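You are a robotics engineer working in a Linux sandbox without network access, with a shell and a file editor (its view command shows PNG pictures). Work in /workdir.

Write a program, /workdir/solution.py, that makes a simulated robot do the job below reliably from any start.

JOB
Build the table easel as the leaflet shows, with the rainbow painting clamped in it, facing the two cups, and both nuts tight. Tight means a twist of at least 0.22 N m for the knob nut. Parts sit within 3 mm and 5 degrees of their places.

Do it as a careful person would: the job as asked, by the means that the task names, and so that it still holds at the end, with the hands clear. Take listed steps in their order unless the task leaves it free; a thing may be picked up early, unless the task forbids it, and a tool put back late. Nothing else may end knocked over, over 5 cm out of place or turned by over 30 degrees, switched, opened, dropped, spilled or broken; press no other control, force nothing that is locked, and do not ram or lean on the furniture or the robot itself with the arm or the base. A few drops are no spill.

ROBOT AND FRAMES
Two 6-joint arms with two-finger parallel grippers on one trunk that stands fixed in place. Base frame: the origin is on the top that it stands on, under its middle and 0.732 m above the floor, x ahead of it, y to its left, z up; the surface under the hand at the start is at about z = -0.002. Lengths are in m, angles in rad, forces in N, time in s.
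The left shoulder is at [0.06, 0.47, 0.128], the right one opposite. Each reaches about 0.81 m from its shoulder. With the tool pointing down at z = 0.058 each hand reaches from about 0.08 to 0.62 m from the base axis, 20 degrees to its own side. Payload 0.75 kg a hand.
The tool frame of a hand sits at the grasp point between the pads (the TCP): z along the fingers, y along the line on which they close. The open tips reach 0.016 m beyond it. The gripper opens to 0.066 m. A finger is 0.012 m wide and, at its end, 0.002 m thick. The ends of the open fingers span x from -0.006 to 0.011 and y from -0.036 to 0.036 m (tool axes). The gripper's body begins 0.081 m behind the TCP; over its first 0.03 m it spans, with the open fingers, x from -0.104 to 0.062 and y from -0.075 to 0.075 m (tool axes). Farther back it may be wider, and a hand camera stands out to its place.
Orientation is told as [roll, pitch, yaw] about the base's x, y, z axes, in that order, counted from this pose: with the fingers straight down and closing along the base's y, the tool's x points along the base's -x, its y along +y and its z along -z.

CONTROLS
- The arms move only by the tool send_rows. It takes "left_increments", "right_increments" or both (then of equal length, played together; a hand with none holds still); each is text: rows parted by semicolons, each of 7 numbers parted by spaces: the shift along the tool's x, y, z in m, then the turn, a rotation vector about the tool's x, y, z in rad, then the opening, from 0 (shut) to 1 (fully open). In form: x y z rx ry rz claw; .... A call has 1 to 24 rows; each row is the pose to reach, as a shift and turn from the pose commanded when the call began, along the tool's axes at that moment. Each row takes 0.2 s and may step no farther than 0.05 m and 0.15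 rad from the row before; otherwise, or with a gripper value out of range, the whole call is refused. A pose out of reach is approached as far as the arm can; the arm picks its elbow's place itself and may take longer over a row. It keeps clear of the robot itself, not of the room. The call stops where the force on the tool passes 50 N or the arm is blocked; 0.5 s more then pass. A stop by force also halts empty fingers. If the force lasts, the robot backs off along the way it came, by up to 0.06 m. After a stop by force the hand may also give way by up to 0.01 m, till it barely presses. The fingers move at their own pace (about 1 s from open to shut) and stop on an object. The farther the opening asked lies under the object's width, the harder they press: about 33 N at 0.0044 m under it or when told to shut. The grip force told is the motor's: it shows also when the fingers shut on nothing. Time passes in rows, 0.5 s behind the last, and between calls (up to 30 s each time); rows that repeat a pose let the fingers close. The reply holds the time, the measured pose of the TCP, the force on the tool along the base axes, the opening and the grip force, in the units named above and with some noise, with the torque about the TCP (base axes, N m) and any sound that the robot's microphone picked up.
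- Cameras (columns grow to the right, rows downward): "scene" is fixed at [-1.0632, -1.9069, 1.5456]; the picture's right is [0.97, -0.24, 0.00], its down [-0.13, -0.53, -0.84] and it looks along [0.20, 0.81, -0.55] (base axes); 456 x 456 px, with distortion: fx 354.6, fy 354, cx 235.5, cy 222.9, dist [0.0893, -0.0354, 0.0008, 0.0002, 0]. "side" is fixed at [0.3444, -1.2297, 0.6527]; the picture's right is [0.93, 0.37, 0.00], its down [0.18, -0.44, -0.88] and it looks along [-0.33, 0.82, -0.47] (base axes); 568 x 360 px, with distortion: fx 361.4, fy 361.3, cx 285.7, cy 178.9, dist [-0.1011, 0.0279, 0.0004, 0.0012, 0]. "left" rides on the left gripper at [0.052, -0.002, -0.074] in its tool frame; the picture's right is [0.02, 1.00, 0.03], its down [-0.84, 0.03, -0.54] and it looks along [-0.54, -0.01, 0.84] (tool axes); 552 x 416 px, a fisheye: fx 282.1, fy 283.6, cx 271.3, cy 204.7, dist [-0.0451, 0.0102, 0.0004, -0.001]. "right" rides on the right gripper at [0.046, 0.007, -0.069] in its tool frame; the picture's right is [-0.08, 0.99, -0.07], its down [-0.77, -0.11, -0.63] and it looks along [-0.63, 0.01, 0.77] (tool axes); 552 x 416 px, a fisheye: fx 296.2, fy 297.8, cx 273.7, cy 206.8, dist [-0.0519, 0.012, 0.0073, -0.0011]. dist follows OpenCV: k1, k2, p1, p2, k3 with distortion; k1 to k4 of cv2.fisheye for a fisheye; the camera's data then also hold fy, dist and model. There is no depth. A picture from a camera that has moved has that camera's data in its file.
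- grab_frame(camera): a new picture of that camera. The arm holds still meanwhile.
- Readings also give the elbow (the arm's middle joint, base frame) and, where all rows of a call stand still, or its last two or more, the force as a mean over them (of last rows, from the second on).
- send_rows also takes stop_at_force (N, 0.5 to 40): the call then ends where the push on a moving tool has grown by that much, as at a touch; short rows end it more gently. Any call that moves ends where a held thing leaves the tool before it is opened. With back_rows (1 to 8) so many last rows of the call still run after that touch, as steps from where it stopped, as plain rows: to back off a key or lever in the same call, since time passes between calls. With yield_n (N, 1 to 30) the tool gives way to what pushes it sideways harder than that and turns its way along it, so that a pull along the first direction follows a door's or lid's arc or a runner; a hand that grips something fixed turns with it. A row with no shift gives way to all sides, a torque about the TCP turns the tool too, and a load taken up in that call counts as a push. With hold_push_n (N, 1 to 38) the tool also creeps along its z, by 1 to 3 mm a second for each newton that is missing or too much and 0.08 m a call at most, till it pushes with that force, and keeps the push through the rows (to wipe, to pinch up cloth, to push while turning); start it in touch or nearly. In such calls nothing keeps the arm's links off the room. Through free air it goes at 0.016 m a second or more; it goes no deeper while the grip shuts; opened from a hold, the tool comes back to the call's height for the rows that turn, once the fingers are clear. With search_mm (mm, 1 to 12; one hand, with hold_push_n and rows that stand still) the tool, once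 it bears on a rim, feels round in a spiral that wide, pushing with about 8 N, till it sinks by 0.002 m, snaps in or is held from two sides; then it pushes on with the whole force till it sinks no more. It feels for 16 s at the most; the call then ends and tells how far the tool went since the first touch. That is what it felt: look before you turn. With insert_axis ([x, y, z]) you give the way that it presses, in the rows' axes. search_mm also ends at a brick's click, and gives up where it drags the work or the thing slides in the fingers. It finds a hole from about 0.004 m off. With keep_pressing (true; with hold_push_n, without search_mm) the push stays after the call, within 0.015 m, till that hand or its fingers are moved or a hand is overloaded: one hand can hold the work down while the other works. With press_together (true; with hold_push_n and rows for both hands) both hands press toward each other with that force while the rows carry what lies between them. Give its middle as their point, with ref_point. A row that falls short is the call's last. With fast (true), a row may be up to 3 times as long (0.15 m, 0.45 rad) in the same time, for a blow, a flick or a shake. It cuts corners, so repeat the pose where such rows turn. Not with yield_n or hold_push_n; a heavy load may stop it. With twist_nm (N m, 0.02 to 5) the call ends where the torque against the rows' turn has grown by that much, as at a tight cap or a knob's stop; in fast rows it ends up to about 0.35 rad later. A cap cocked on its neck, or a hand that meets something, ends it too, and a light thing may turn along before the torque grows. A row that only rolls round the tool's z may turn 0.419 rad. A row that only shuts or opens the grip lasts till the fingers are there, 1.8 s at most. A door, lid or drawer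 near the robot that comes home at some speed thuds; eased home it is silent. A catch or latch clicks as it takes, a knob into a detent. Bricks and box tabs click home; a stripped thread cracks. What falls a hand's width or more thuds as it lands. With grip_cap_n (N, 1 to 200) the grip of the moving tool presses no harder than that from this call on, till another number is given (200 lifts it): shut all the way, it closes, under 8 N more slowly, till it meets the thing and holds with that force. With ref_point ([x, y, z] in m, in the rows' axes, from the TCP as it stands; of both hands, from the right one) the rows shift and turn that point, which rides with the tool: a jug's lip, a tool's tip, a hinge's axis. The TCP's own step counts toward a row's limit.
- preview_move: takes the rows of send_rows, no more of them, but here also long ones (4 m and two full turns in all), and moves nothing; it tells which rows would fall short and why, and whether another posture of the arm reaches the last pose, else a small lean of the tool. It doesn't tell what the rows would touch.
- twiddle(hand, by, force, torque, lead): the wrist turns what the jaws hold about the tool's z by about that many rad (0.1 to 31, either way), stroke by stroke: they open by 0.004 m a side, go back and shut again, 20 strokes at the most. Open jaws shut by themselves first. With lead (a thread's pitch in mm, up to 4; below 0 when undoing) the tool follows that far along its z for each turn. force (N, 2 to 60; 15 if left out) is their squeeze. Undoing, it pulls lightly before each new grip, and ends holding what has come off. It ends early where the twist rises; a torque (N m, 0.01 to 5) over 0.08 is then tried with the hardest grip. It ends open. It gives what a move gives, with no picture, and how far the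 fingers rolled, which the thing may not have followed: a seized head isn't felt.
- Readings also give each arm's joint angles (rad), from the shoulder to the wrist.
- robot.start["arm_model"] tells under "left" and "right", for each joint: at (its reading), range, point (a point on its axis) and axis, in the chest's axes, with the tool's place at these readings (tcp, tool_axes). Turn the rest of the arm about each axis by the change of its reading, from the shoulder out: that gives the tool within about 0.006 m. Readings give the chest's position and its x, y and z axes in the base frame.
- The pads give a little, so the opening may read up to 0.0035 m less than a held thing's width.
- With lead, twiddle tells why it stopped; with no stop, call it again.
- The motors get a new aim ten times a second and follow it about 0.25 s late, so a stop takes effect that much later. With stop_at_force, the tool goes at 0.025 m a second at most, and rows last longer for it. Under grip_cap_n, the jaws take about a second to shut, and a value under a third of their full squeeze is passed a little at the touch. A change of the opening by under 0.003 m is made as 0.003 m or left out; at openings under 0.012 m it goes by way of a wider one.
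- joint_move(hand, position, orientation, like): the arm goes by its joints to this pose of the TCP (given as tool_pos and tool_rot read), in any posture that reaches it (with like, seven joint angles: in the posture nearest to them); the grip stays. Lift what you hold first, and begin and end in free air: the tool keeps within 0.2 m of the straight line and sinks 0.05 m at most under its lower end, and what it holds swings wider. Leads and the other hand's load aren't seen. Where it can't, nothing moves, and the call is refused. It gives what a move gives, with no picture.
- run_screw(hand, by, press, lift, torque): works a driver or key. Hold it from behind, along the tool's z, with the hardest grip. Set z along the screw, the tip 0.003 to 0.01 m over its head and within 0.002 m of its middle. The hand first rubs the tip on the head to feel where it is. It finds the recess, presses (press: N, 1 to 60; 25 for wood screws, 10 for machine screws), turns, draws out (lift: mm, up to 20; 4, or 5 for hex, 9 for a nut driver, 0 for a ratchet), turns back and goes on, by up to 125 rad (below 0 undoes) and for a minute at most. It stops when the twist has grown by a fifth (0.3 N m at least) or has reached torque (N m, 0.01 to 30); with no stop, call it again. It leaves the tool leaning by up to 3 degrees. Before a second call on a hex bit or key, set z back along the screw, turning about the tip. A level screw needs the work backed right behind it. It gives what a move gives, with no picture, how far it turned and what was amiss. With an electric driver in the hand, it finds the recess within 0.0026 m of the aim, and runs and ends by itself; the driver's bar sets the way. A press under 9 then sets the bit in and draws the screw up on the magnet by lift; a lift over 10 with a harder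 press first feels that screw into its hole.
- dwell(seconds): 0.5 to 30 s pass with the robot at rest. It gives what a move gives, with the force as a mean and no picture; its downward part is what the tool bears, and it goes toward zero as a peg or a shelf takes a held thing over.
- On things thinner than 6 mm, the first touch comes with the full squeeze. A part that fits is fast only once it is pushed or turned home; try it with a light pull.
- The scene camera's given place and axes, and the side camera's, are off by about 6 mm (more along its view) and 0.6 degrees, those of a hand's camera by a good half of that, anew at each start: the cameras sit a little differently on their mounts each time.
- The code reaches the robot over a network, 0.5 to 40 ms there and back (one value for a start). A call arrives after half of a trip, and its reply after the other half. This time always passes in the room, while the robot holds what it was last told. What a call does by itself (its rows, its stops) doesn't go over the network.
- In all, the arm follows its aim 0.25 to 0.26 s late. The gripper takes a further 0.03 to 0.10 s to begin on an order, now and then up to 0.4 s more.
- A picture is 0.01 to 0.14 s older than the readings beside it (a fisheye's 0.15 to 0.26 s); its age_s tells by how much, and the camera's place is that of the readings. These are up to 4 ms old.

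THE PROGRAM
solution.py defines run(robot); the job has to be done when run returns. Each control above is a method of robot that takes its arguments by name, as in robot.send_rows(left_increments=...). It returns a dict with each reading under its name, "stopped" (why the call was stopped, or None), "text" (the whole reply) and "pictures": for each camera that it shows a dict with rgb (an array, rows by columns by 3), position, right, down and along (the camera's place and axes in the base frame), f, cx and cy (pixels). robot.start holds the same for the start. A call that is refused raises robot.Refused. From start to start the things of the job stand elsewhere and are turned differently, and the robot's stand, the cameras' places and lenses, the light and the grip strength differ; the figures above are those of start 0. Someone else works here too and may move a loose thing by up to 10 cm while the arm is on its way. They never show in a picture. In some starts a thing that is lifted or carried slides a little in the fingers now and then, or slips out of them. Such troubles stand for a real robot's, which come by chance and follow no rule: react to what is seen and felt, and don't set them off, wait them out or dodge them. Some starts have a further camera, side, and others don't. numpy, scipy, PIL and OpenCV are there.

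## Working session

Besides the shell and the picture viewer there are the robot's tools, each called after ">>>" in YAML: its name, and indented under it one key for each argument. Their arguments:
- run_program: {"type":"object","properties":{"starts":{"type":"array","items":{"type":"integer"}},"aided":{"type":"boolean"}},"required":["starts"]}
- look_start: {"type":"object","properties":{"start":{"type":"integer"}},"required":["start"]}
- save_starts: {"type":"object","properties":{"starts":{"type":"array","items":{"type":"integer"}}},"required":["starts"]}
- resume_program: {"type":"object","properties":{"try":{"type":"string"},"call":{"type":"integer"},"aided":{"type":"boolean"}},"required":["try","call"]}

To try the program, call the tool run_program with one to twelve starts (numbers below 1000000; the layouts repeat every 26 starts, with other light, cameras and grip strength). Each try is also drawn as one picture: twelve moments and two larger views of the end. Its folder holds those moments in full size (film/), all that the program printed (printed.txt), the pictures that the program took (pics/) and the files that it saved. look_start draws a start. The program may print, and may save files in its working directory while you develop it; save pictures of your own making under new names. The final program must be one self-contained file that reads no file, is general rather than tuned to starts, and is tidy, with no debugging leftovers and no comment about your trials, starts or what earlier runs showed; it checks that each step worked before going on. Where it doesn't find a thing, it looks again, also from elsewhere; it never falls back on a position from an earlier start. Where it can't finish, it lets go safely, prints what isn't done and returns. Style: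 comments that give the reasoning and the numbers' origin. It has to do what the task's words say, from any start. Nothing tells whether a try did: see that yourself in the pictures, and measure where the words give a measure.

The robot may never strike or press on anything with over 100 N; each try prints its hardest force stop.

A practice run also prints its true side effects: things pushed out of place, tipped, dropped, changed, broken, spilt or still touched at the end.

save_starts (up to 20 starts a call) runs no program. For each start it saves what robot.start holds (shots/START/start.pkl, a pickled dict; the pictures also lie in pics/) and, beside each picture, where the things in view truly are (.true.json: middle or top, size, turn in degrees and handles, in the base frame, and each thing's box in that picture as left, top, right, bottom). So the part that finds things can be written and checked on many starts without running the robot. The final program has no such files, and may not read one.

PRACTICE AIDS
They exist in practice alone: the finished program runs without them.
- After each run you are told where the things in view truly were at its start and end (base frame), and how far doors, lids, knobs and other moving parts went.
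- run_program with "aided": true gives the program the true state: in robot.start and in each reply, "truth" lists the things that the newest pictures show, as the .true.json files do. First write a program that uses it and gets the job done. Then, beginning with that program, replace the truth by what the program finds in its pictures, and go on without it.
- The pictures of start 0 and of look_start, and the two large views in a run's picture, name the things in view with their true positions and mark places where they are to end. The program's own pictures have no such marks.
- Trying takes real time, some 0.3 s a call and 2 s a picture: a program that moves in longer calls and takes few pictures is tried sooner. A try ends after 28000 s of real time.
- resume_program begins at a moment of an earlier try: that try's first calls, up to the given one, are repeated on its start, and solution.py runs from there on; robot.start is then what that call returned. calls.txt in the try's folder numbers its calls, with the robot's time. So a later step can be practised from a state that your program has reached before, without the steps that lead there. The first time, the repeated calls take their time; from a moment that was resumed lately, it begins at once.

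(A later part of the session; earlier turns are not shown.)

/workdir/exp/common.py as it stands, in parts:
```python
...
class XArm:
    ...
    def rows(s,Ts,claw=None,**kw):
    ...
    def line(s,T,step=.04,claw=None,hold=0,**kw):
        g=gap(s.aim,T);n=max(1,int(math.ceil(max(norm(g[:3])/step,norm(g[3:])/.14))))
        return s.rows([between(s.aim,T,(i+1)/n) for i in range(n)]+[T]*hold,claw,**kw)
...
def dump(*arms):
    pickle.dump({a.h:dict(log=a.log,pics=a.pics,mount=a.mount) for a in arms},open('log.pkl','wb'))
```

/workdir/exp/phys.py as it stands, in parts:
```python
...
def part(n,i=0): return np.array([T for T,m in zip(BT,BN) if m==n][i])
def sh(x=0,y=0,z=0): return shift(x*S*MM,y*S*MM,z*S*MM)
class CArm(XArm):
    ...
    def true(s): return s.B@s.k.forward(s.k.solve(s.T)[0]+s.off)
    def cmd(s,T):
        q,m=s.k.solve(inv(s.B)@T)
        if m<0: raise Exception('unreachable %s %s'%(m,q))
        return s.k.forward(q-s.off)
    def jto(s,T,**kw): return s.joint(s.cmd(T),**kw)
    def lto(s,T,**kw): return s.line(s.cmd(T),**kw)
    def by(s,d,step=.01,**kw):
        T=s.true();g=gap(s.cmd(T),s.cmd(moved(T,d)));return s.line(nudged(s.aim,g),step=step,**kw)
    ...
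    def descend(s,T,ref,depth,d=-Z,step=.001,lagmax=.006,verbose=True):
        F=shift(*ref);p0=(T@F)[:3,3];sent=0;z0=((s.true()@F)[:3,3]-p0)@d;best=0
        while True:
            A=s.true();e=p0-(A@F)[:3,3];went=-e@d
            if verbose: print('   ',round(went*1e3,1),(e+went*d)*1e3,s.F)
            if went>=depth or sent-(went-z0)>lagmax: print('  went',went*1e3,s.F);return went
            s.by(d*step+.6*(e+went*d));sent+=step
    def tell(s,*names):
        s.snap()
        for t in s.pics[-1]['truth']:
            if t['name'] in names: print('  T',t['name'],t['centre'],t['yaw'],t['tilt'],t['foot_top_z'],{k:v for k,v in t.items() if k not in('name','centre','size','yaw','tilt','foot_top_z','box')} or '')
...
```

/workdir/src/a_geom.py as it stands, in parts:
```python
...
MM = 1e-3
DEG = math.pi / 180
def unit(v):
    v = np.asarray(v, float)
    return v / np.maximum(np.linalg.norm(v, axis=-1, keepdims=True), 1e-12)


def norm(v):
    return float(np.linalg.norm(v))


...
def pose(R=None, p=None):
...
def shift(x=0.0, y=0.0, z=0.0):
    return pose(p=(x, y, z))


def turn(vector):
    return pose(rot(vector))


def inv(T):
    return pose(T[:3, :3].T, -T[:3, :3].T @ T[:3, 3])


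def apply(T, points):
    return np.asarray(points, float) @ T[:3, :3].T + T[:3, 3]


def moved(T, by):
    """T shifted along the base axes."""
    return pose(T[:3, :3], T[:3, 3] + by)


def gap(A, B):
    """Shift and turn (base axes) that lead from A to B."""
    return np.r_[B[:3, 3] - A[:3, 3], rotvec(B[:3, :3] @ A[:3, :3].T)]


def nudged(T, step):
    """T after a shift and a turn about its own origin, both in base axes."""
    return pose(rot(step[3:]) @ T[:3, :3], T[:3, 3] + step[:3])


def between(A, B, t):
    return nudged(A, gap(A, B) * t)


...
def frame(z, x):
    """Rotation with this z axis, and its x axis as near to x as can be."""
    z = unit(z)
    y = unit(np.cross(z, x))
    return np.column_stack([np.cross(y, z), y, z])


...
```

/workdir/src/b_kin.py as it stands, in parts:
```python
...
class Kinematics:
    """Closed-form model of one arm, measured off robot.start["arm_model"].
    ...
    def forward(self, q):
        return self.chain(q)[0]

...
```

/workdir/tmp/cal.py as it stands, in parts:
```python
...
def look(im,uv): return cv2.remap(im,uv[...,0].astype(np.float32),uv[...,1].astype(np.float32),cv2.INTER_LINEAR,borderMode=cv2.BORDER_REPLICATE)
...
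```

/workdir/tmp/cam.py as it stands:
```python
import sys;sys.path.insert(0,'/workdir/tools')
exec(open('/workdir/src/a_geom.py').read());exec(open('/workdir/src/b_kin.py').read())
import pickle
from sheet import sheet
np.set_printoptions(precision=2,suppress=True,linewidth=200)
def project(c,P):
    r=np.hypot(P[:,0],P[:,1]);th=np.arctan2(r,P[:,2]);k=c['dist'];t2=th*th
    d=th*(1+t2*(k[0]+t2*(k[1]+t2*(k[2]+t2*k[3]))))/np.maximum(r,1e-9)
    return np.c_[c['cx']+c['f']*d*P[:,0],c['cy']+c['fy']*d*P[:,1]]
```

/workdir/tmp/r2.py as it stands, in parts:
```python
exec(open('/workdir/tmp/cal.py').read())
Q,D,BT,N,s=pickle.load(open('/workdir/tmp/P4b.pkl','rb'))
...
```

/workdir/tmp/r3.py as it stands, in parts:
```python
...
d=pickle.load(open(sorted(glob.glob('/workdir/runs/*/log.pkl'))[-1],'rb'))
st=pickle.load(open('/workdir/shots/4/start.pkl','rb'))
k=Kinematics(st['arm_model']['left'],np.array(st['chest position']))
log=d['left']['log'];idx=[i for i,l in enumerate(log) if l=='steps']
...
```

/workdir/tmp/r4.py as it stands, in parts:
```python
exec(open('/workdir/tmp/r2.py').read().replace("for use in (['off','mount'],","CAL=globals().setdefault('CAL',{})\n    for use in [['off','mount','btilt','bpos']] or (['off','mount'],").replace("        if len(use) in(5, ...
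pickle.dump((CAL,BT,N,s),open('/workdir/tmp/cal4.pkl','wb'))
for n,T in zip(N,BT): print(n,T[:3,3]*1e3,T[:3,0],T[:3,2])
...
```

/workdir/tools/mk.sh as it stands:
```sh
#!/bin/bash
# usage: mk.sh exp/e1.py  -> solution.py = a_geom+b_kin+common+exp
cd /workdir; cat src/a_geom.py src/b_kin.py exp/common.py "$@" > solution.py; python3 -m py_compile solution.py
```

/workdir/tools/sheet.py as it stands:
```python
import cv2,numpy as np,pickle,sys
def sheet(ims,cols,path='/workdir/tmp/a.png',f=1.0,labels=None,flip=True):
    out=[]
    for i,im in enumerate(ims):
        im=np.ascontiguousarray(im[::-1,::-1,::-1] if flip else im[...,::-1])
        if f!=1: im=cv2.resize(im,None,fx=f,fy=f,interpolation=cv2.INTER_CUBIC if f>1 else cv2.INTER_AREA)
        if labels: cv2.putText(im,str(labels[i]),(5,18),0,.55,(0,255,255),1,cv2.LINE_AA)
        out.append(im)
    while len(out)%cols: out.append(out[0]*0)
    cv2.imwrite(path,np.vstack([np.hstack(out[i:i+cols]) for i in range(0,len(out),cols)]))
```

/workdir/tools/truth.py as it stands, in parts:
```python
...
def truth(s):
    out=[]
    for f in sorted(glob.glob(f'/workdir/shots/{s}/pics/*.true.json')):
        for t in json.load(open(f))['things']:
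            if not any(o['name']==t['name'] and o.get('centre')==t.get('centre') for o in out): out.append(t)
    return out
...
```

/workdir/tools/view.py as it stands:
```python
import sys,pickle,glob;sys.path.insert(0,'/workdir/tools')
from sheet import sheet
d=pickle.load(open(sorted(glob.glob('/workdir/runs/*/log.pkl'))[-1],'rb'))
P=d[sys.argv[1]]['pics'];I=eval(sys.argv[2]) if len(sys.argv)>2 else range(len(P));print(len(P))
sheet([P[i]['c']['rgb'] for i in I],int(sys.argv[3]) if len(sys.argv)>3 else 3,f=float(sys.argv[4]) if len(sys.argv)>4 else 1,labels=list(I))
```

View /workdir/tmp/b.png

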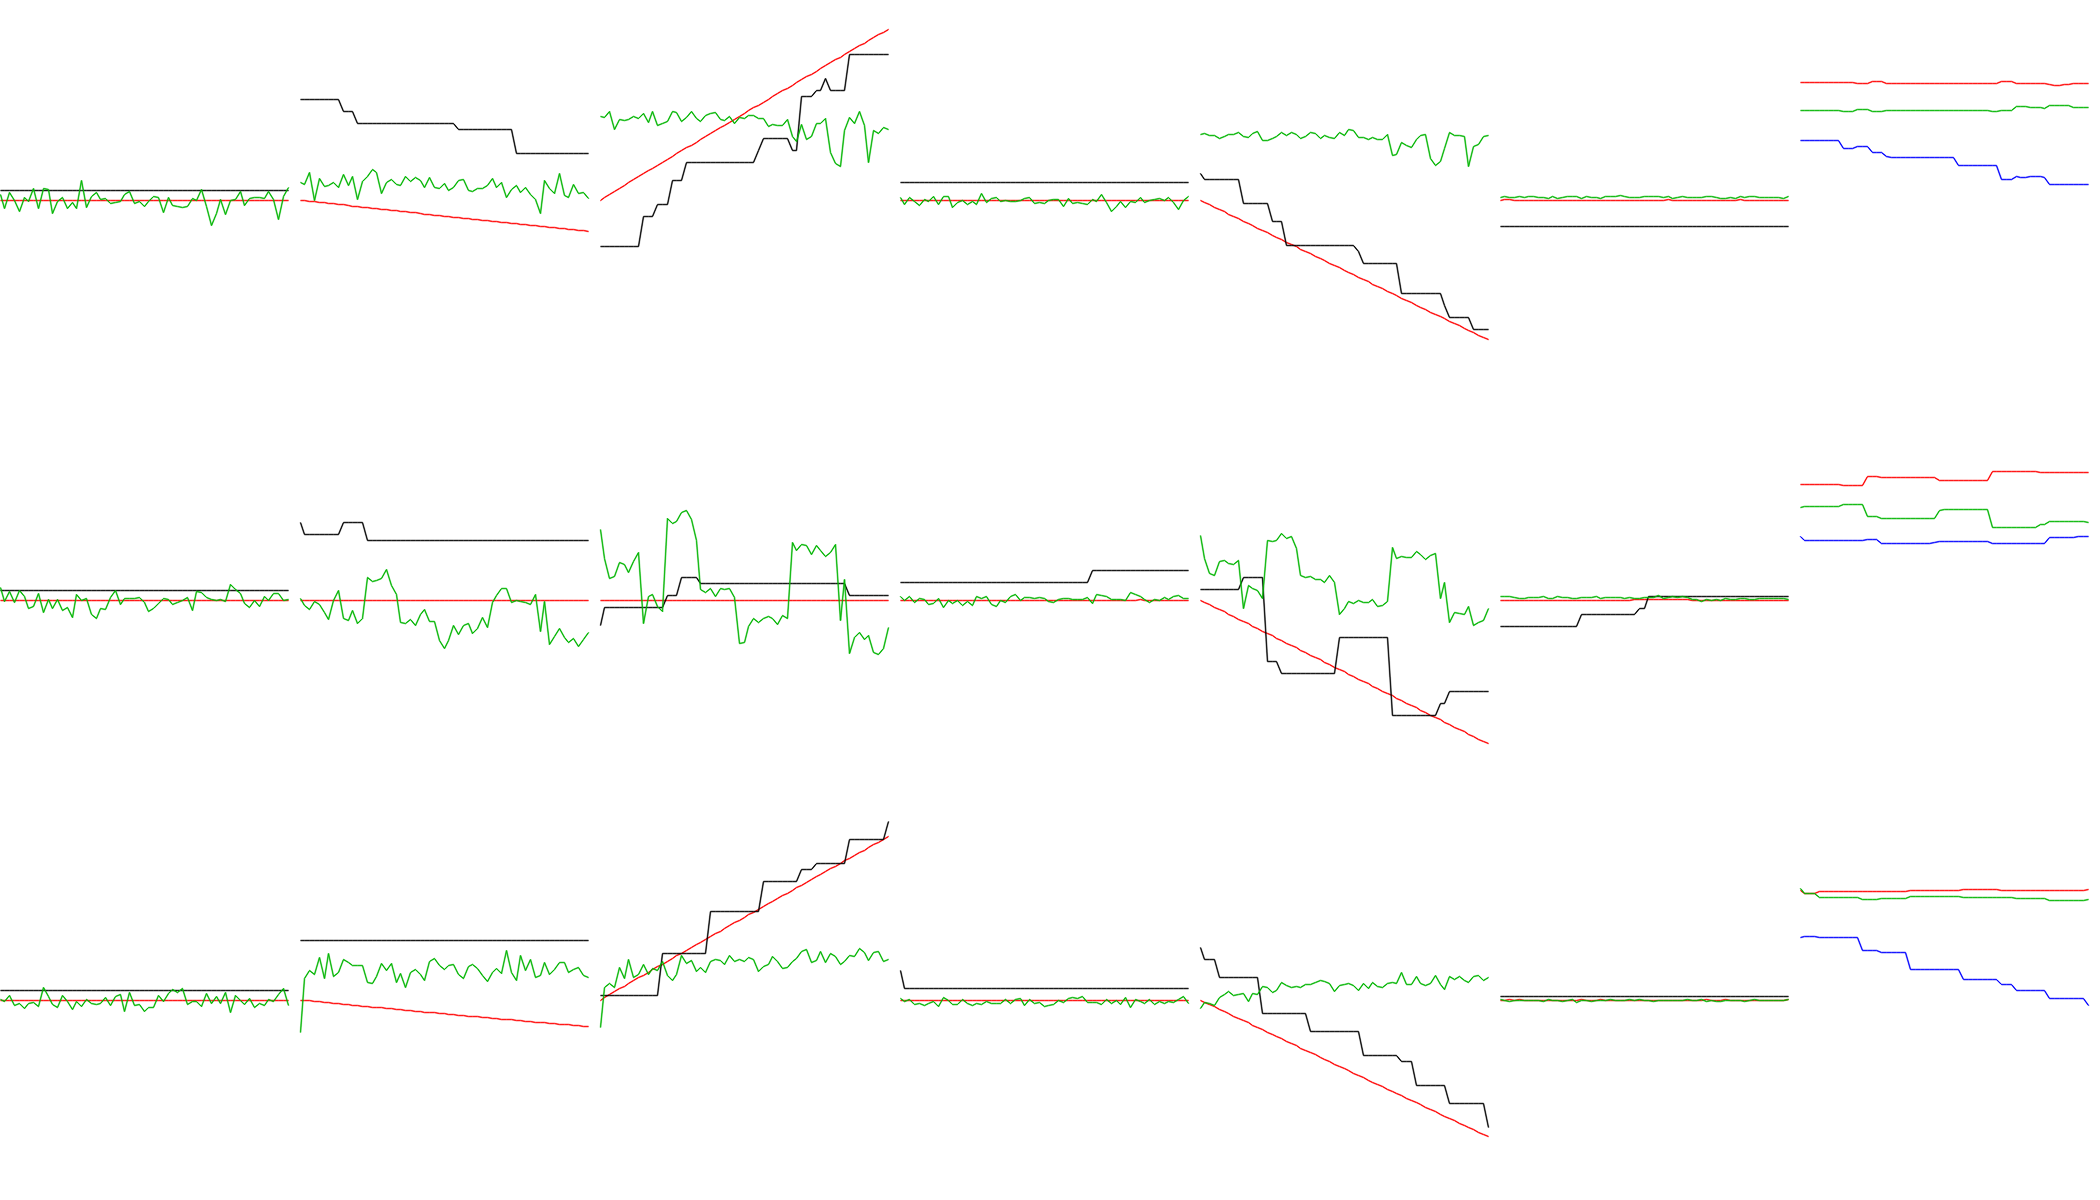

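```bash
cd /workdir
cat >> exp/phys.py <<'EOF'
    def hover(s,T,ref=(0,0,0),d=-Z,tol=.0005,n=8,back=.015,side=.006):
        F=shift(*ref);A=s.cmd(T);errs=[];t=unit(np.cross(Z,A[:3,3]-.2*A[:3,2]-s.k.shoulder))
        if t@d>0: t=-t
        for i in range(n):
            b=-d*back+t*side
            s.rows([between(s.aim,moved(A,b),.5),moved(A,b),moved(A,b),moved(A,b*.55),moved(A,b*.25),moved(A,b*.08),A])
            e=gap(s.true()@F,T@F);al=e[:3]@d;errs.append((round(norm(e[:3]-al*d)*1e3,1),round(float(al)*1e3,1),round(norm(e[3:])*1e3)))
            if errs[-1][0]<tol*1e3 and abs(al)<.0015: break
            if i==0 and norm(e[3:])>.012: A=nudged(A@F,e)@inv(F)
            else: A=moved(A,e[:3]*(1 if i==0 else .8))
        print('  hover',errs)
    def pick(s,G,claw,up=.08,**kw):
        s.jto(moved(G,Z*up),claw=claw);s.lto(moved(G,Z*.03));s.hover(G,tol=.001,side=.004);s.rows([s.aim],claw=0,**kw);print('  grip',s.w,s.o[s.h+'_grasp_force']);return s.true()
    def push(s,d,n,rows=5,**kw):
        p=s.true();o=s.rows([s.aim]*rows,hold_push_n=n,insert_axis=(p[:3,:3].T@d).tolist(),**kw);print('  push',gap(p,s.true())*1e3,s.F,s.say())
    def say(s): return [l for l in s.o['text'].split('\n') if not l.startswith(('left_','right_','chest','clock'))]
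    def sync(s):
        s.aim=s.T.copy()
EOF
cat > exp/e6.py <<'EOF'
def run(robot):
    L,R=CArm(robot,'left'),CArm(robot,'right')
    try:
      for i,x,(dx,dy) in((1,62,(0,0)),(0,-62,(.002,.002))):
        B=part('easel base');U=part('upright',i)
        seat=B@sh(x,0,36)
        R.jto(R.look(seat[:3,3],[.6,.5,-.5],.16,.7))
        foot=-U[:3,2];a=15*DEG
        G=pose(frame(-Z*math.cos(a)+foot*math.sin(a),foot),(U@sh(0,0,105))[:3,3]+Z*.005)
        g=inv(L.pick(G,.55))@U;g[1,3]=0;L.by(Z*.16,step=.03)
        if (seat@inv(g))[1,2]>0: seat=seat@turn(Z*math.pi)
        T=seat@inv(g);ref=g[:3,3]
        L.jto(moved(T,Z*.06));L.lto(moved(T,Z*.02))
        for k in range(3): L.hover(moved(T,[k*.003,-k*.002,.008]),ref,tol=0,n=5)
        H=moved(T,[dx,dy,0]);L.hover(moved(H,Z*.004),ref);R.tell('upright','easel base')
        if i: L.descend(H,ref,.05,step=.002,lagmax=.016)
        else: L.push(-Z,15,search_mm=4);print(L.o['text']);L.sync()
        R.tell('upright','easel base');print(L.say())
        L.by(Z*.008);L.rows([L.aim],claw=.7);L.by(-L.T[:3,2]*.06);R.tell('upright','easel base')
        L.jto(pose(frame([0,-.5,-1],Y),[.3,.25,.2]))
      R.jto(R.look(seat[:3,3]+Z*.12,[.6,.6,-.2],.25,.8));R.tell('upright','easel base')
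    finally: dump(L,R)
EOF
tools/mk.sh exp/cal4.py exp/phys.py exp/e6.py
```

```text
(no output)
```

>>> run_program:
  starts: [4]
  aided: true

```text
start 4: the program ran to its end; ended at 150 s after 91 calls; force stops 0; side effects: none; picture: runs/014_start4/film.png
truly, at the start (base frame, m): easel base middle [0.373, 0.023, 0.015], turned -90.0 degrees; upright middle [0.274, 0.32, 0.024], turned 9.0 degrees; upright middle [0.341, 0.333, 0.024], turned 21.0 degrees; ledge peg middle [0.151, 0.37, 0.012], turned -39.0 degrees; ledge peg middle [0.098, 0.305, 0.012], turned 140.0 degrees; foot rail middle [0.084, -0.159, 0.005], turned -153.0 degrees; ledge middle [0.342, -0.207, 0.013], turned -94.0 degrees; rainbow painting middle [0.525, 0.28, 0.058], turned 106.0 degrees; clamp bar middle [0.423, -0.198, 0.01], turned -88.0 degrees; head rail middle [0.294, -0.392, 0.003], turned -169.0 degrees; steel cup middle [0.493, -0.345, 0.012], turned 36.0 degrees; steel cup middle [0.174, -0.269, 0.012], turned 176.0 degrees; knob nut middle [0.108, -0.004, 0.004], turned -44.0 degrees; knob nut middle [0.227, 0.034, 0.004], turned -20.0 degrees; clamp rest middle [0.454, -0.203, 0.002], turned -81.0 degrees; leaflet middle [0.599, -0.035, 0.126], turned -84.0 degrees
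truly, at the end (base frame, m): easel base middle [0.369, 0.088, 0.015], turned -86.0 degrees; upright middle [0.401, 0.092, 0.168], turned -90.0 degrees; upright middle [0.396, 0.025, 0.136], turned -86.0 degrees; ledge peg middle [0.151, 0.37, 0.012], turned -39.0 degrees; ledge peg middle [0.098, 0.305, 0.012], turned 140.0 degrees; foot rail middle [0.084, -0.159, 0.005], turned -153.0 degrees; ledge middle [0.342, -0.207, 0.013], turned -94.0 degrees; rainbow painting middle [0.525, 0.28, 0.058], turned 106.0 degrees; clamp bar middle [0.423, -0.198, 0.01], turned -88.0 degrees; head rail middle [0.294, -0.392, 0.003], turned -169.0 degrees; steel cup middle [0.493, -0.345, 0.012], turned 36.0 degrees; steel cup middle [0.174, -0.269, 0.012], turned 176.0 degrees; knob nut middle [0.108, -0.004, 0.004], turned -44.0 degrees; knob nut middle [0.227, 0.034, 0.004], turned -20.0 degrees; upright board middle [0.312, 0.341, 0.005], turned -85.0 degrees; peg board middle [0.097, 0.305, 0.001], turned -129.0 degrees
, 0.015] -91.0 0 [-0.004, 0.034] 
  T upright [0.274, 0.32, 0.024] 9.0 90 [0.013, 0.034] 
  T upright [0.391, -0.038, 0.136] -91.0 0 [0.003, 0.27] 
  hover [(4.2, 3.4, 25), (0.7, -0.0, 2)]
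  grip 0.0137 32.7
  hover [(3.3, 5.5, 12), (0.9, 0.8, 5), (1.0, -1.9, 9), (0.5, -0.6, 8), (0.4, -0.1, 9)]
  hover [(1.3, 3.9, 8), (1.8, 1.8, 11), (0.7, -0.6, 8), (1.2, 0.8, 11), (1.1, -2.3, 9)]
  hover [(1.9, 2.9, 6), (1.3, 1.6, 9), (0.7, 1.0, 11), (0.7, 0.2, 11), (1.2, 0.4, 10)]
  hover [(2.4, 5.8, 11), (1.5, 0.7, 12), (0.3, 0.7, 14)]
  T easel base [0.369, 0.088, 0.015] -86.0 0 [-0.004, 0.034] 
  T upright [0.396, 0.092, 0.168] -89.0 1 [0.034, 0.302] 
  T upright [0.396, 0.025, 0.136] -86.0 0 [0.003, 0.27] 
  push [  2.2  -1.6  -1.7 -22.3  -3.7 -28.1] [-6.1  0.8  8.6] ["left joints allow a turn about the tool's z of: [0.698, -5.236]", 'the left tool went since the first touch: [0.0012, -0.0008, -0.0016]']
clock: 142.7
left_tool_pos: [0.3848, 0.0876, 0.1362]
left_tool_rot: [0.213, -1.281, -1.861]
left_contact_force: [-6.1, 0.8, 8.6]
left_mean force: [-0.77, -0.04, 8.95]
left_torque: [-0.15, 0.08, 0.09]
left_width: 0.0137
left_grasp_force: 32.9
left_joint angles: [0.515, 0.358, 0.0, 1.925, 1.639, 1.052, -2.3]
left_elbow: [0.2, 0.391, 0.388]
right_tool_pos: [0.3592, 0.0239, 0.0822]
right_tool_rot: [0.22, -0.955, 0.388]
right_contact_force: [-2.8, -5.2, 0.7]
right_mean force: [-2.25, -5.7, 1.08]
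right_torque: [0.04, -0.04, -0.1]
right_width: 0.0659
right_grasp_force: 0.0
right_joint angles: [1.166, 0.456, 0.0, 1.744, 1.653, -0.417, -1.203]
right_elbow: [0.133, -0.3001, 0.3709]
left joints allow a turn about the tool's z of: [0.698, -5.236]
the left tool went since the first touch: [0.0012, -0.0008, -0.0016]
chest position: [-0.0, 0.0001, 0.128]
chest axes: [[1.0, 0.0, 0.0001], [0.0, 1.0, 0.0], [-0.0001, 0.0, 1.0]]
  T easel base [0.369, 0.088, 0.015] -86.0 0 [-0.004, 0.034] 
  T upright [0.398, 0.09, 0.168] -91.0 0 [0.034, 0.301] 
  T upright [0.396, 0.025, 0.136] -86.0 0 [0.003, 0.27] 
["left joints allow a turn about the tool's z of: [0.698, -5.236]", 'the left tool went since the first touch: [0.0012, -0.0008, -0.0016]']
  T easel base [0.369, 0.088, 0.015] -86.0 0 [-0.004, 0.034] 
  T upright [0.401, 0.092, 0.168] -90.0 0 [0.034, 0.301] 
  T upright [0.396, 0.025, 0.136] -86.0 0 [0.003, 0.27] 
  T easel base [0.369, 0.088, 0.015] -86.0 0 [-0.004, 0.034] 
  T upright [0.401, 0.092, 0.168] -90.0 0 [0.034, 0.301] 
  T upright [0.396, 0.025, 0.136] -86.0 0 [0.003, 0.27]
```

```bash
cd /workdir && head -60 runs/014_start4/printed.txt | cut -c1-400
```

```text
  hover [(4.0, 4.4, 19), (0.4, -0.9, 8)]
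  grip 0.0137 32.9
  hover [(3.6, 3.2, 7), (1.5, 2.0, 8), (0.5, 0.2, 9), (0.9, -1.5, 5), (1.6, -1.3, 6)]
  hover [(4.3, 3.2, 4), (1.2, 1.1, 7), (0.5, 0.7, 8), (0.2, 0.4, 7), (0.4, -0.3, 7)]
  hover [(3.8, 2.5, 4), (0.9, 0.2, 5), (1.1, 1.0, 3), (0.4, -0.6, 4), (0.6, -0.1, 4)]
  hover [(2.4, 3.6, 3), (1.8, 2.0, 9), (0.4, -0.0, 8)]
  T easel base [0.373, 0.023, 0.015] -90.0 0 [-0.004, 0.034] 
  T upright [0.274, 0.32, 0.024] 9.0 90 [0.013, 0.034] 
  T upright [0.394, -0.041, 0.167] -90.0 1 [0.034, 0.301] 
    -4.0 [0.  0.4 0. ] [1.4 0.3 1.2]
    -2.4 [-0.1 -0.3  0. ] [ 1.2 -1.2  1.4]
    -1.0 [-0.2 -0.1  0. ] [ 2.1 -1.1  2.3]
    1.8 [0.1 0.1 0. ] [-0.2 -0.5  2. ]
    3.5 [-0.2  0.1  0. ] [ 0.8 -2.1  1.9]
    4.2 [ 0. -0.  0.] [ 1.1 -1.1  2.6]
    6.9 [-0.3  0.3  0. ] [ 0.8 -1.5  1.9]
    9.9 [-0.1  0.1  0. ] [ 0.6 -0.4  2.3]
    10.3 [-0.1  0.2  0. ] [ 1.  -1.5  1.9]
    12.3 [-0.4  0.1  0. ] [1.  0.7 3. ]
    12.5 [-0.5  0.5  0. ] [ 2.  -0.9  3.6]
    13.3 [-0.2  0.6  0. ] [ 1.6 -2.5  3. ]
    15.5 [0.2 0.6 0. ] [0.3 0.8 3.9]
    17.7 [0.2 1.  0. ] [ 1.  -0.3  4.1]
    18.4 [0.2 0.9 0. ] [0.9 0.7 5. ]
    18.6 [0.1 1.4 0. ] [ 0.8 -1.3  5.8]
    19.1 [-0.1  1.6  0. ] [ 2.  -1.3  5.9]
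    19.3 [-0.2  2.2  0. ] [ 1.4 -2.7  6.3]
    19.4 [-0.   2.3  0. ] [ 3.4 -5.   6.2]
    19.5 [0.3 2.5 0. ] [ 3.6 -5.8  7.4]
    19.9 [0.7 2.3 0. ] [ 5.2 -6.1  8.4]
  went 19.89973759953817 [ 5.2 -6.1  8.4]
  T easel base [0.372, 0.024, 0.015] -90.0 0 [-0.004, 0.034] 
  T upright [0.274, 0.32, 0.024] 9.0 90 [0.013, 0.034] 
  T upright [0.392, -0.04, 0.144] -90.0 1 [0.01, 0.277] 
["left joints allow a turn about the tool's z of: [0.698, -5.236]"]
  T easel base [0.37, 0.027, 0.015] -91.0 0 [-0.004, 0.034] 
  T upright [0.274, 0.32, 0.024] 9.0 90 [0.013, 0.034] 
  T upright [0.391, -0.038, 0.136] -91.0 0 [0.003, 0.27] 
  hover [(4.2, 3.4, 25), (0.7, -0.0, 2)]
  grip 0.0137 32.7
  hover [(3.3, 5.5, 12), (0.9, 0.8, 5), (1.0, -1.9, 9), (0.5, -0.6, 8), (0.4, -0.1, 9)]
  hover [(1.3, 3.9, 8), (1.8, 1.8, 11), (0.7, -0.6, 8), (1.2, 0.8, 11), (1.1, -2.3, 9)]
  hover [(1.9, 2.9, 6), (1.3, 1.6, 9), (0.7, 1.0, 11), (0.7, 0.2, 11), (1.2, 0.4, 10)]
  hover [(2.4, 5.8, 11), (1.5, 0.7, 12), (0.3, 0.7, 14)]
  T easel base [0.369, 0.088, 0.015] -86.0 0 [-0.004, 0.034] 
  T upright [0.396, 0.092, 0.168] -89.0 1 [0.034, 0.302] 
  T upright [0.396, 0.025, 0.136] -86.0 0 [0.003, 0.27] 
  push [  2.2  -1.6  -1.7 -22.3  -3.7 -28.1] [-6.1  0.8  8.6] ["left joints allow a turn about the tool's z of: [0.698, -5.236]", 'the left tool went since the first touch: [0.0012, -0.0008, -0.0016]']
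clock: 142.7
left_tool_pos: [0.3848, 0.0876, 0.1362]
left_tool_rot: [0.213, -1.281, -1.861]
left_contact_force: [-6.1, 0.8, 8.6]
left_mean force: [-0.77, -0.04, 8.95]
left_torque: [-0.15, 0.08, 0.09]
left_width: 0.0137
left_grasp_force: 32.9
left_joint angles: [0.515, 0.358, 0.0, 1.925, 1.639, 1.052, -2.3]
left_elbow: [0.2, 0.391, 0.388]
right_tool_pos: [0.3592, 0.0239, 0.0822]
right_tool_rot: [0.22, -0.955, 0.388]
```

```bash
cd /workdir
cat > tmp/g1.py <<'EOF'
exec(open('/workdir/tmp/cal.py').read())
CAL=pickle.load(open('/workdir/tmp/cal4.pkl','rb'))[0]
st=pickle.load(open('/workdir/shots/4/start.pkl','rb'))
K={h:Kinematics(st['arm_model'][h],np.array(st['chest position'])) for h in CAL}
def true(p):
    k=K[p['h']];c=CAL[p['h']];return shift(*k.shoulder+c['bpos'])@turn(np.r_[c['btilt'],0])@shift(*-k.shoulder)@k.forward(p['q']+c['off'])
d=pickle.load(open('/workdir/runs/009_start4/log.pkl','rb'))
# space carving in the left tool frame
g=np.mgrid[-130:80:1.5,-90:90:1.5,-215:25:1.5];P=g.reshape(3,-1).T*MM;keep=np.ones(len(P),bool)
for l,r in list(zip(d['left']['pics'],d['right']['pics'])):
    use=keep&((P[:,2]<-.083)|(l['w']>.06)|(P[:,0]>.035))
    for c,T in ((r['c'],inv(true(r)@CAL['right']['m'])@true(l)),):
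        u=project(c,apply(T,P[use]));v=ndimage.map_coordinates(c['rgb'].max(2).astype(float),[u[:,1],u[:,0]],order=1)
        keep[use]=v<125
c=d['left']['pics'][0]['c'];mx=np.max([p['c']['rgb'].min(2) for p in d['left']['pics'][:7]],0).astype(float)
u=project(c,apply(inv(CAL['left']['m']),P[keep]));keep[keep.copy()]=ndimage.map_coordinates(mx,[u[:,1],u[:,0]],order=1)<125
V=keep.reshape(g.shape[1:]);out=[]
for im,a0,b0 in((V.sum(1).T,-130,-215),(V.sum(0).T,-90,-215)):
    im=cv2.resize(np.dstack([np.where(im>0,160-im.clip(0,30)*5,255).astype(np.uint8)]*3),None,fx=6,fy=6,interpolation=0)
    for a in range(-200,100,20):
        x=int((a-a0+.75)*4);cv2.line(im,(x,0),(x,2000),(0,0,255),1);cv2.putText(im,str(a),(x+2,12),0,.45,(255,0,0))
        y=int((a-b0+.75)*4);cv2.line(im,(0,y),(2000,y),(0,0,255),1);cv2.putText(im,str(a),(2,y-2),0,.45,(255,0,0))
    out.append(im)
cv2.imwrite('/workdir/tmp/a.png',np.hstack(out))
EOF
python3 tmp/g1.py
```

```text
(no output)
```

View /workdir/tmp/a.png

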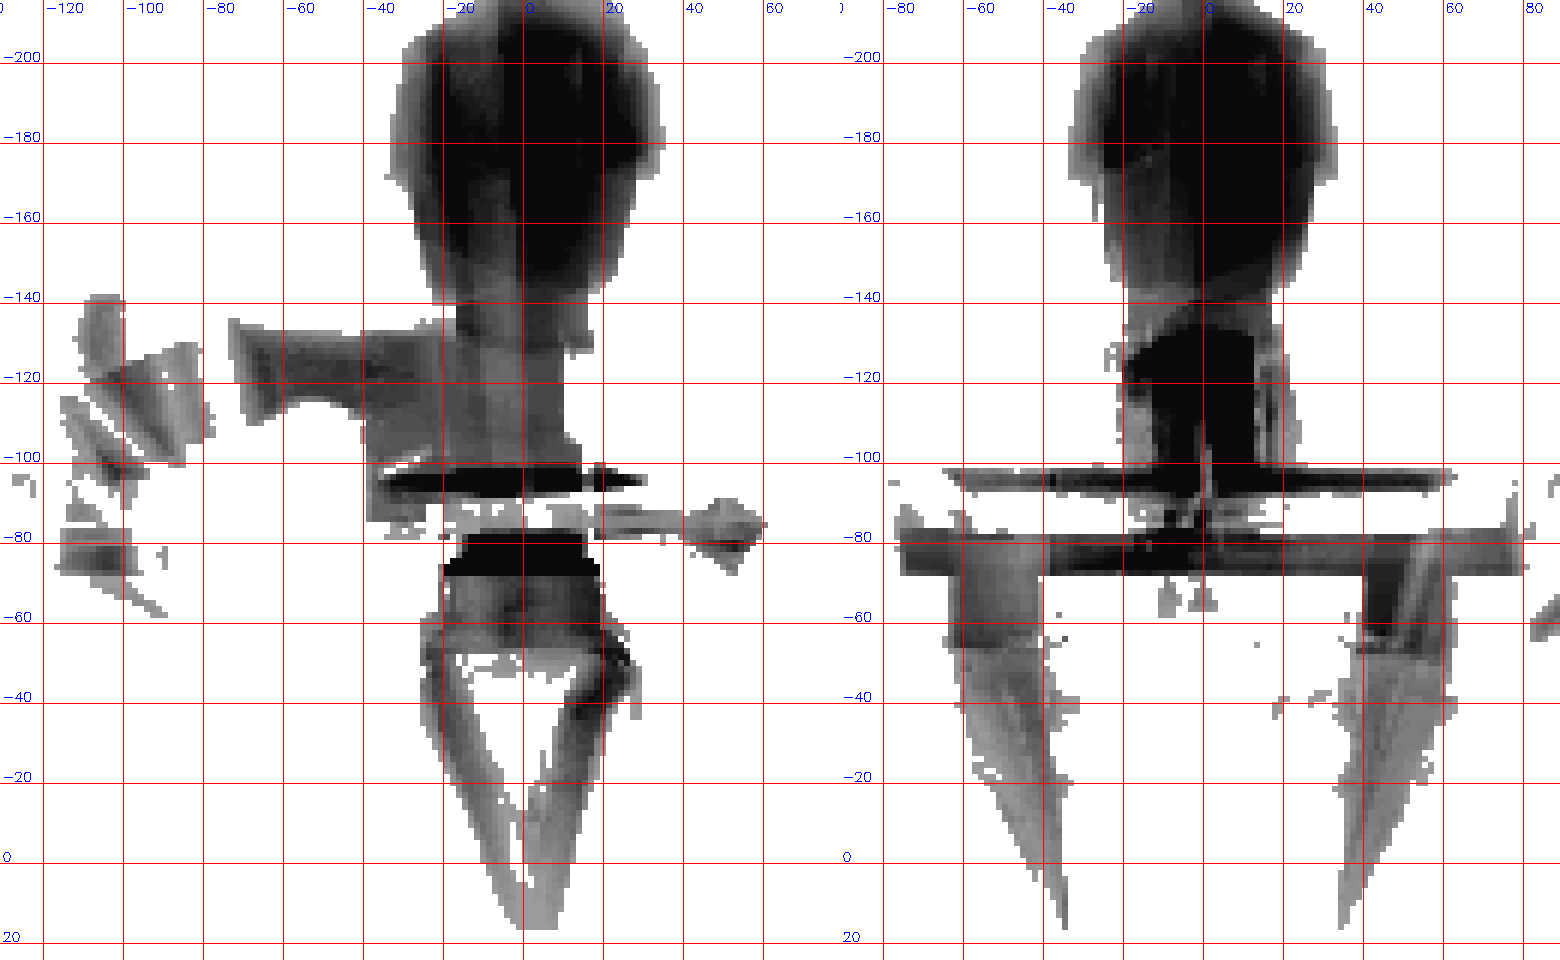

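```bash
cd /workdir
cat > tmp/v1.py <<'EOF'
exec(open('/workdir/tmp/cam.py').read())
ims=[];lab=[]
for s in range(12):
    d=pickle.load(open(f'/workdir/runs/007_start{s}/log.pkl','rb'))
    h=('left','right')[s%2];ims.append(d[h]['pics'][2]['c']['rgb']);lab.append(f'{s}{h}')
sheet(ims,4,f=.9,labels=lab)
EOF
python3 tmp/v1.py
```

```text
(no output)
```

View /workdir/tmp/a.png

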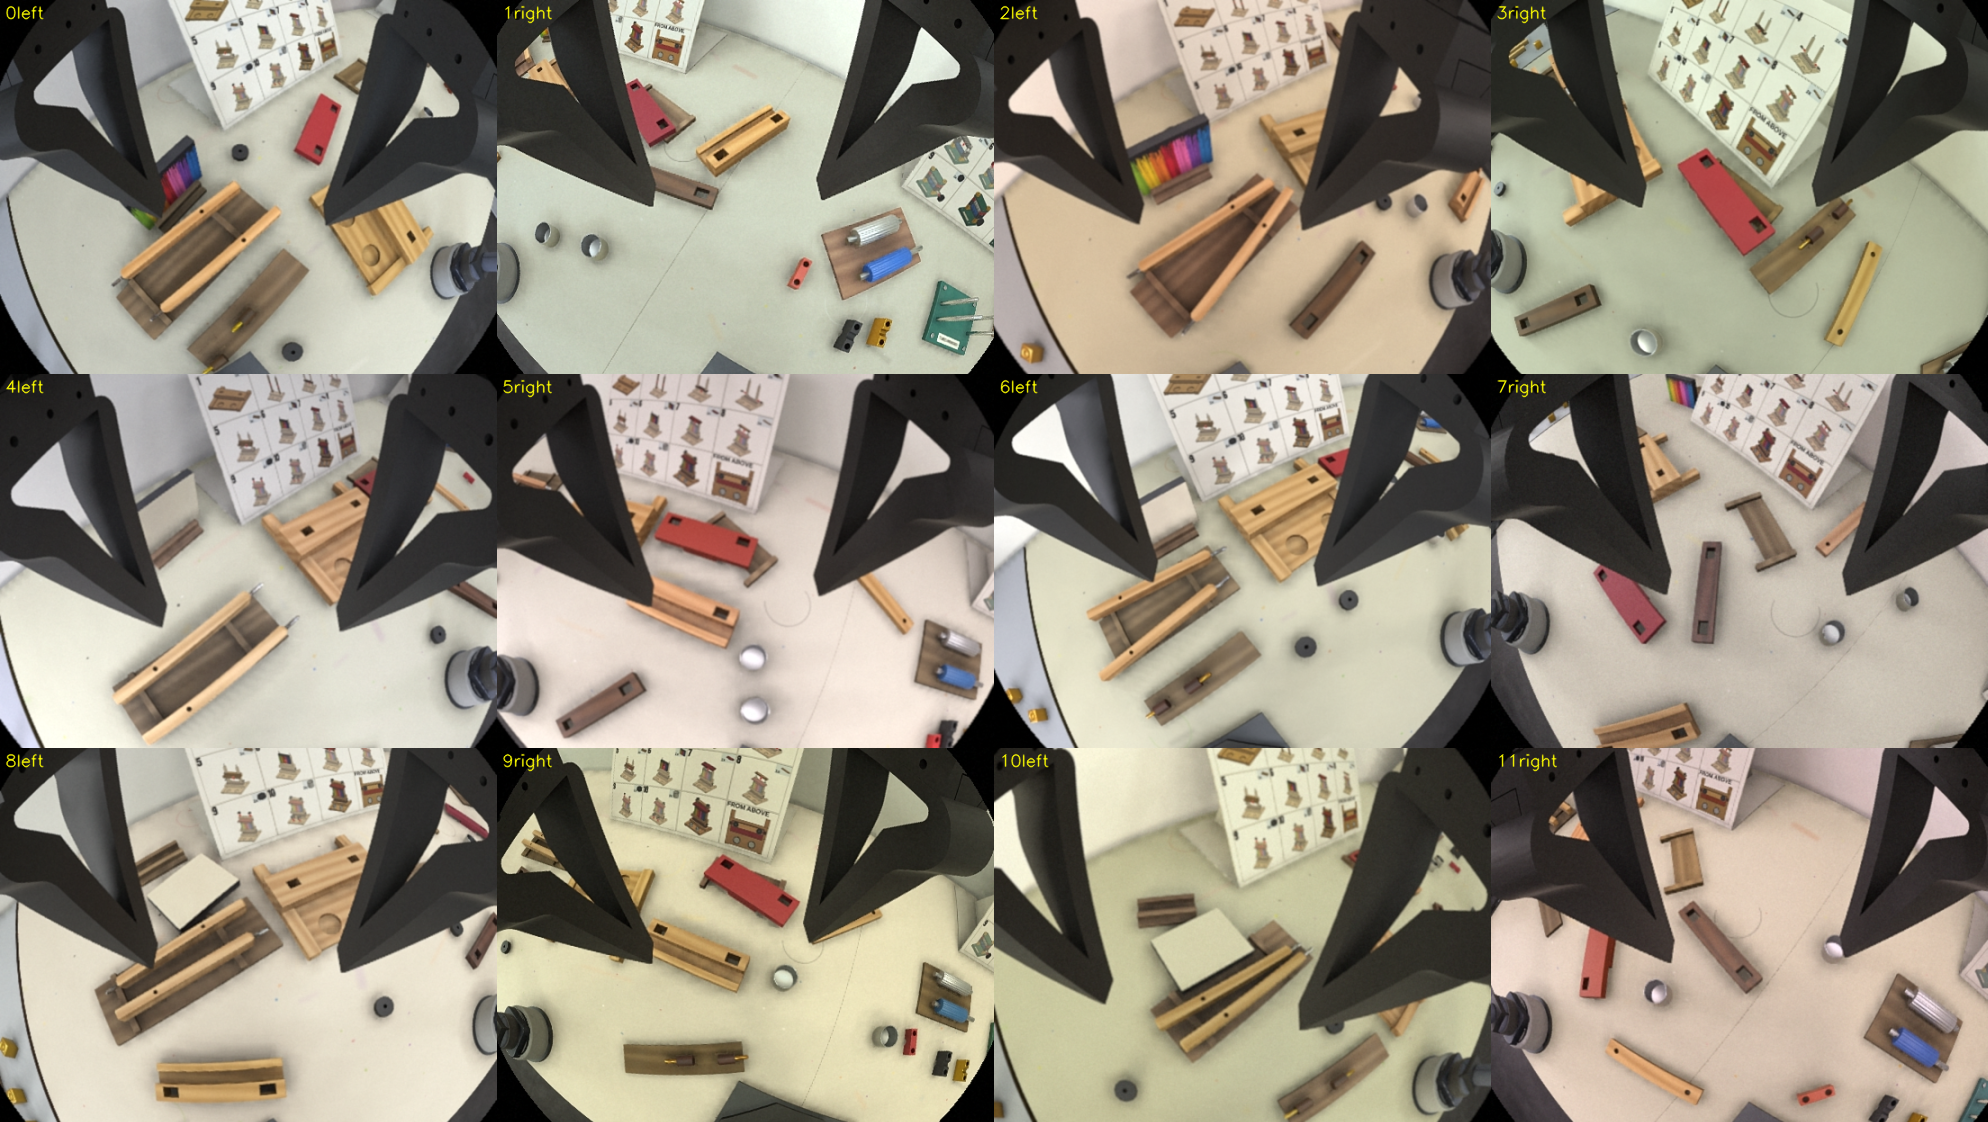

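```bash
cd /workdir && cat > tmp/v1.py <<'EOF'
exec(open('/workdir/tmp/cam.py').read())
d=pickle.load(open(f'/workdir/runs/006_start4/log.pkl','rb'));e=pickle.load(open(f'/workdir/runs/009_start4/log.pkl','rb'))
ims=[d['left']['pics'][i]['c']['rgb'] for i in(5,6,10,12)]+[d['right']['pics'][i]['c']['rgb'] for i in(7,14)]
sheet(ims,3,f=1.2)
for h in d: print([tuple(np.percentile(p['c']['rgb'][:200,100:450].reshape(-1,3),80,axis=0).astype(int).tolist()) for p in d[h]['pics']])
EOF
python3 tmp/v1.py; python3 - <<'EOF'
import sys;sys.path.insert(0,'/workdir/tools')
from truth import truth
for s in range(26):
    T=truth(s);z=[t for t in T if t['name']=='easel base'][0]['foot_top_z'][0]
    print(s,' | '.join('%s %d %d-%d'%(t['name'][:7],t['tilt'],(t['foot_top_z'][0]-z)*1e3+.5,(t['foot_top_z'][1]-z)*1e3+.5) for t in T if t['name'] in('upright','ledge peg','rainbow painting','clamp bar') or t['tilt']!=0 or t['foot_top_z'][0]-z>.0015))
EOF
```

```text
[(208, 176, 147), (220, 190, 164), (215, 177, 140), (212, 182, 159), (219, 203, 190), (224, 214, 198), (236, 231, 216), (217, 207, 191), (205, 195, 178), (215, 209, 195), (214, 212, 198), (194, 193, 181), (221, 219, 205), (218, 217, 204), (223, 221, 207)]
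[(198, 167, 129), (203, 171, 132), (193, 177, 149), (203, 179, 144), (210, 199, 172), (205, 188, 160), (218, 210, 180), (164, 155, 129), (191, 176, 155), (180, 161, 123), (212, 211, 183), (206, 206, 179), (218, 215, 187), (236, 232, 202), (215, 215, 187), (231, 231, 201), (211, 210, 197), (211, 209, 196), (221, 218, 205), (203, 201, 188), (192, 190, 176)]
0 upright 92 8-38 | upright 90 16-35 | ledge p 90 6-25 | ledge p 90 6-25 | rainbow 0 8-107 | clamp b 11 -7-22
1 upright 90 15-35 | upright 90 15-35 | ledge p 90 7-24 | ledge p 90 7-25 | rainbow 0 8-107 | clamp b 0 2-24
2 upright 91 14-38 | upright 93 6-41 | ledge p 90 7-24 | ledge p 90 7-24 | rainbow 0 8-113 | clamp b 0 2-24
3 upright 90 16-36 | upright 90 16-36 | ledge p 90 8-25 | ledge p 90 8-25 | rainbow 0 8-113 | clamp b 0 3-25
4 upright 90 17-38 | upright 90 17-38 | ledge p 90 7-25 | ledge p 90 7-25 | rainbow 0 9-116 | clamp b 0 2-25
5 upright 90 0-20 | upright 90 16-36 | ledge p 90 7-25 | ledge p 90 7-26 | rainbow 0 8-111 | clamp b 3 -1-29
6 upright 90 15-36 | upright 90 15-36 | ledge p 90 7-24 | ledge p 90 7-24 | rainbow 0 8-116 | clamp b 0 3-26
7 upright 90 17-35 | upright 91 14-36 | ledge p 90 7-24 | ledge p 90 7-24 | rainbow 0 0-94 | clamp b 11 -7-21
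8 upright 90 17-35 | upright 92 9-38 | ledge p 90 7-24 | ledge p 90 6-24 | rainbow 86 0-24 | clamp b 11 -7-22 | clamp r 180 0-11
9 upright 90 16-37 | upright 90 16-37 | ledge p 90 8-24 | ledge p 91 8-24 | rainbow 0 8-112 | clamp b 0 3-26
10 upright 90 16-35 | upright 90 16-35 | ledge p 90 9-24 | ledge p 90 9-24 | rainbow 85 0-26 | clamp b 3 -2-28
11 upright 92 9-38 | upright 92 9-38 | ledge p 90 8-24 | ledge p 90 8-24 | rainbow 0 0-99 | clamp b 11 -7-22 | top rol 90 8-39 | drive r 90 8-36
12 upright 92 9-38 | upright 92 9-38 | rainbow 0 7-103 | clamp b 11 -8-21 | clamp r 180 0-11
13 upright 90 17-36 | upright 92 10-38 | ledge p 90 7-23 | ledge p 90 7-23 | rainbow 0 0-96 | clamp b 7 -8-31
14 upright 90 16-35 | upright 90 16-35 | ledge p 90 7-25 | ledge p 90 7-25 | rainbow 0 8-106 | clamp b 4 -2-29
15 upright 90 15-36 | upright 90 15-36 | ledge p 90 8-25 | ledge p 90 8-25 | rainbow 0 8-115 | clamp b 11 -8-24
16 upright 90 16-36 | upright 92 9-39 | ledge p 90 8-25 | ledge p 90 8-25 | rainbow 0 8-109 | clamp b 0 2-24
17 upright 90 17-37 | upright 90 17-37 | ledge p 90 8-25 | ledge p 90 8-25 | rainbow 0 8-110 | clamp b 0 2-24
18 upright 90 16-35 | upright 90 16-35 | ledge p 90 8-24 | ledge p 90 8-24 | rainbow 0 8-105 | clamp b 4 -2-29
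19 upright 90 15-36 | upright 90 15-36 | ledge p 90 8-24 | ledge p 90 8-24 | rainbow 0 8-115 | clamp b 0 3-26
20 upright 90 16-36 | upright 95 -1-40 | ledge p 90 8-25 | ledge p 90 8-25 | rainbow 90 0-16 | clamp b 0 4-26
21 upright 90 15-35 | upright 90 15-35 | ledge p 90 8-24 | ledge p 90 8-24 | rainbow 0 8-110 | clamp b 0 3-25
22 upright 90 16-37 | upright 90 16-37 | ledge p 90 7-25 | ledge p 90 6-26 | rainbow 0 8-113 | clamp b 0 2-25
23 upright 92 9-39 | upright 92 9-39 | ledge p 90 8-24 | ledge p 90 8-24 | rainbow 0 8-109 | clamp b 0 3-25
24 upright 90 15-34 | upright 90 15-34 | ledge p 90 7-23 | ledge p 90 7-23 | rainbow 0 8-104 | clamp b 0 3-23
25 upright 90 17-37 | upright 90 17-37 | ledge p 90 7-24 | ledge p 90 7-24 | rainbow 0 8-112 | clamp b 11 -8-23 | clamp r 180 0-12
```

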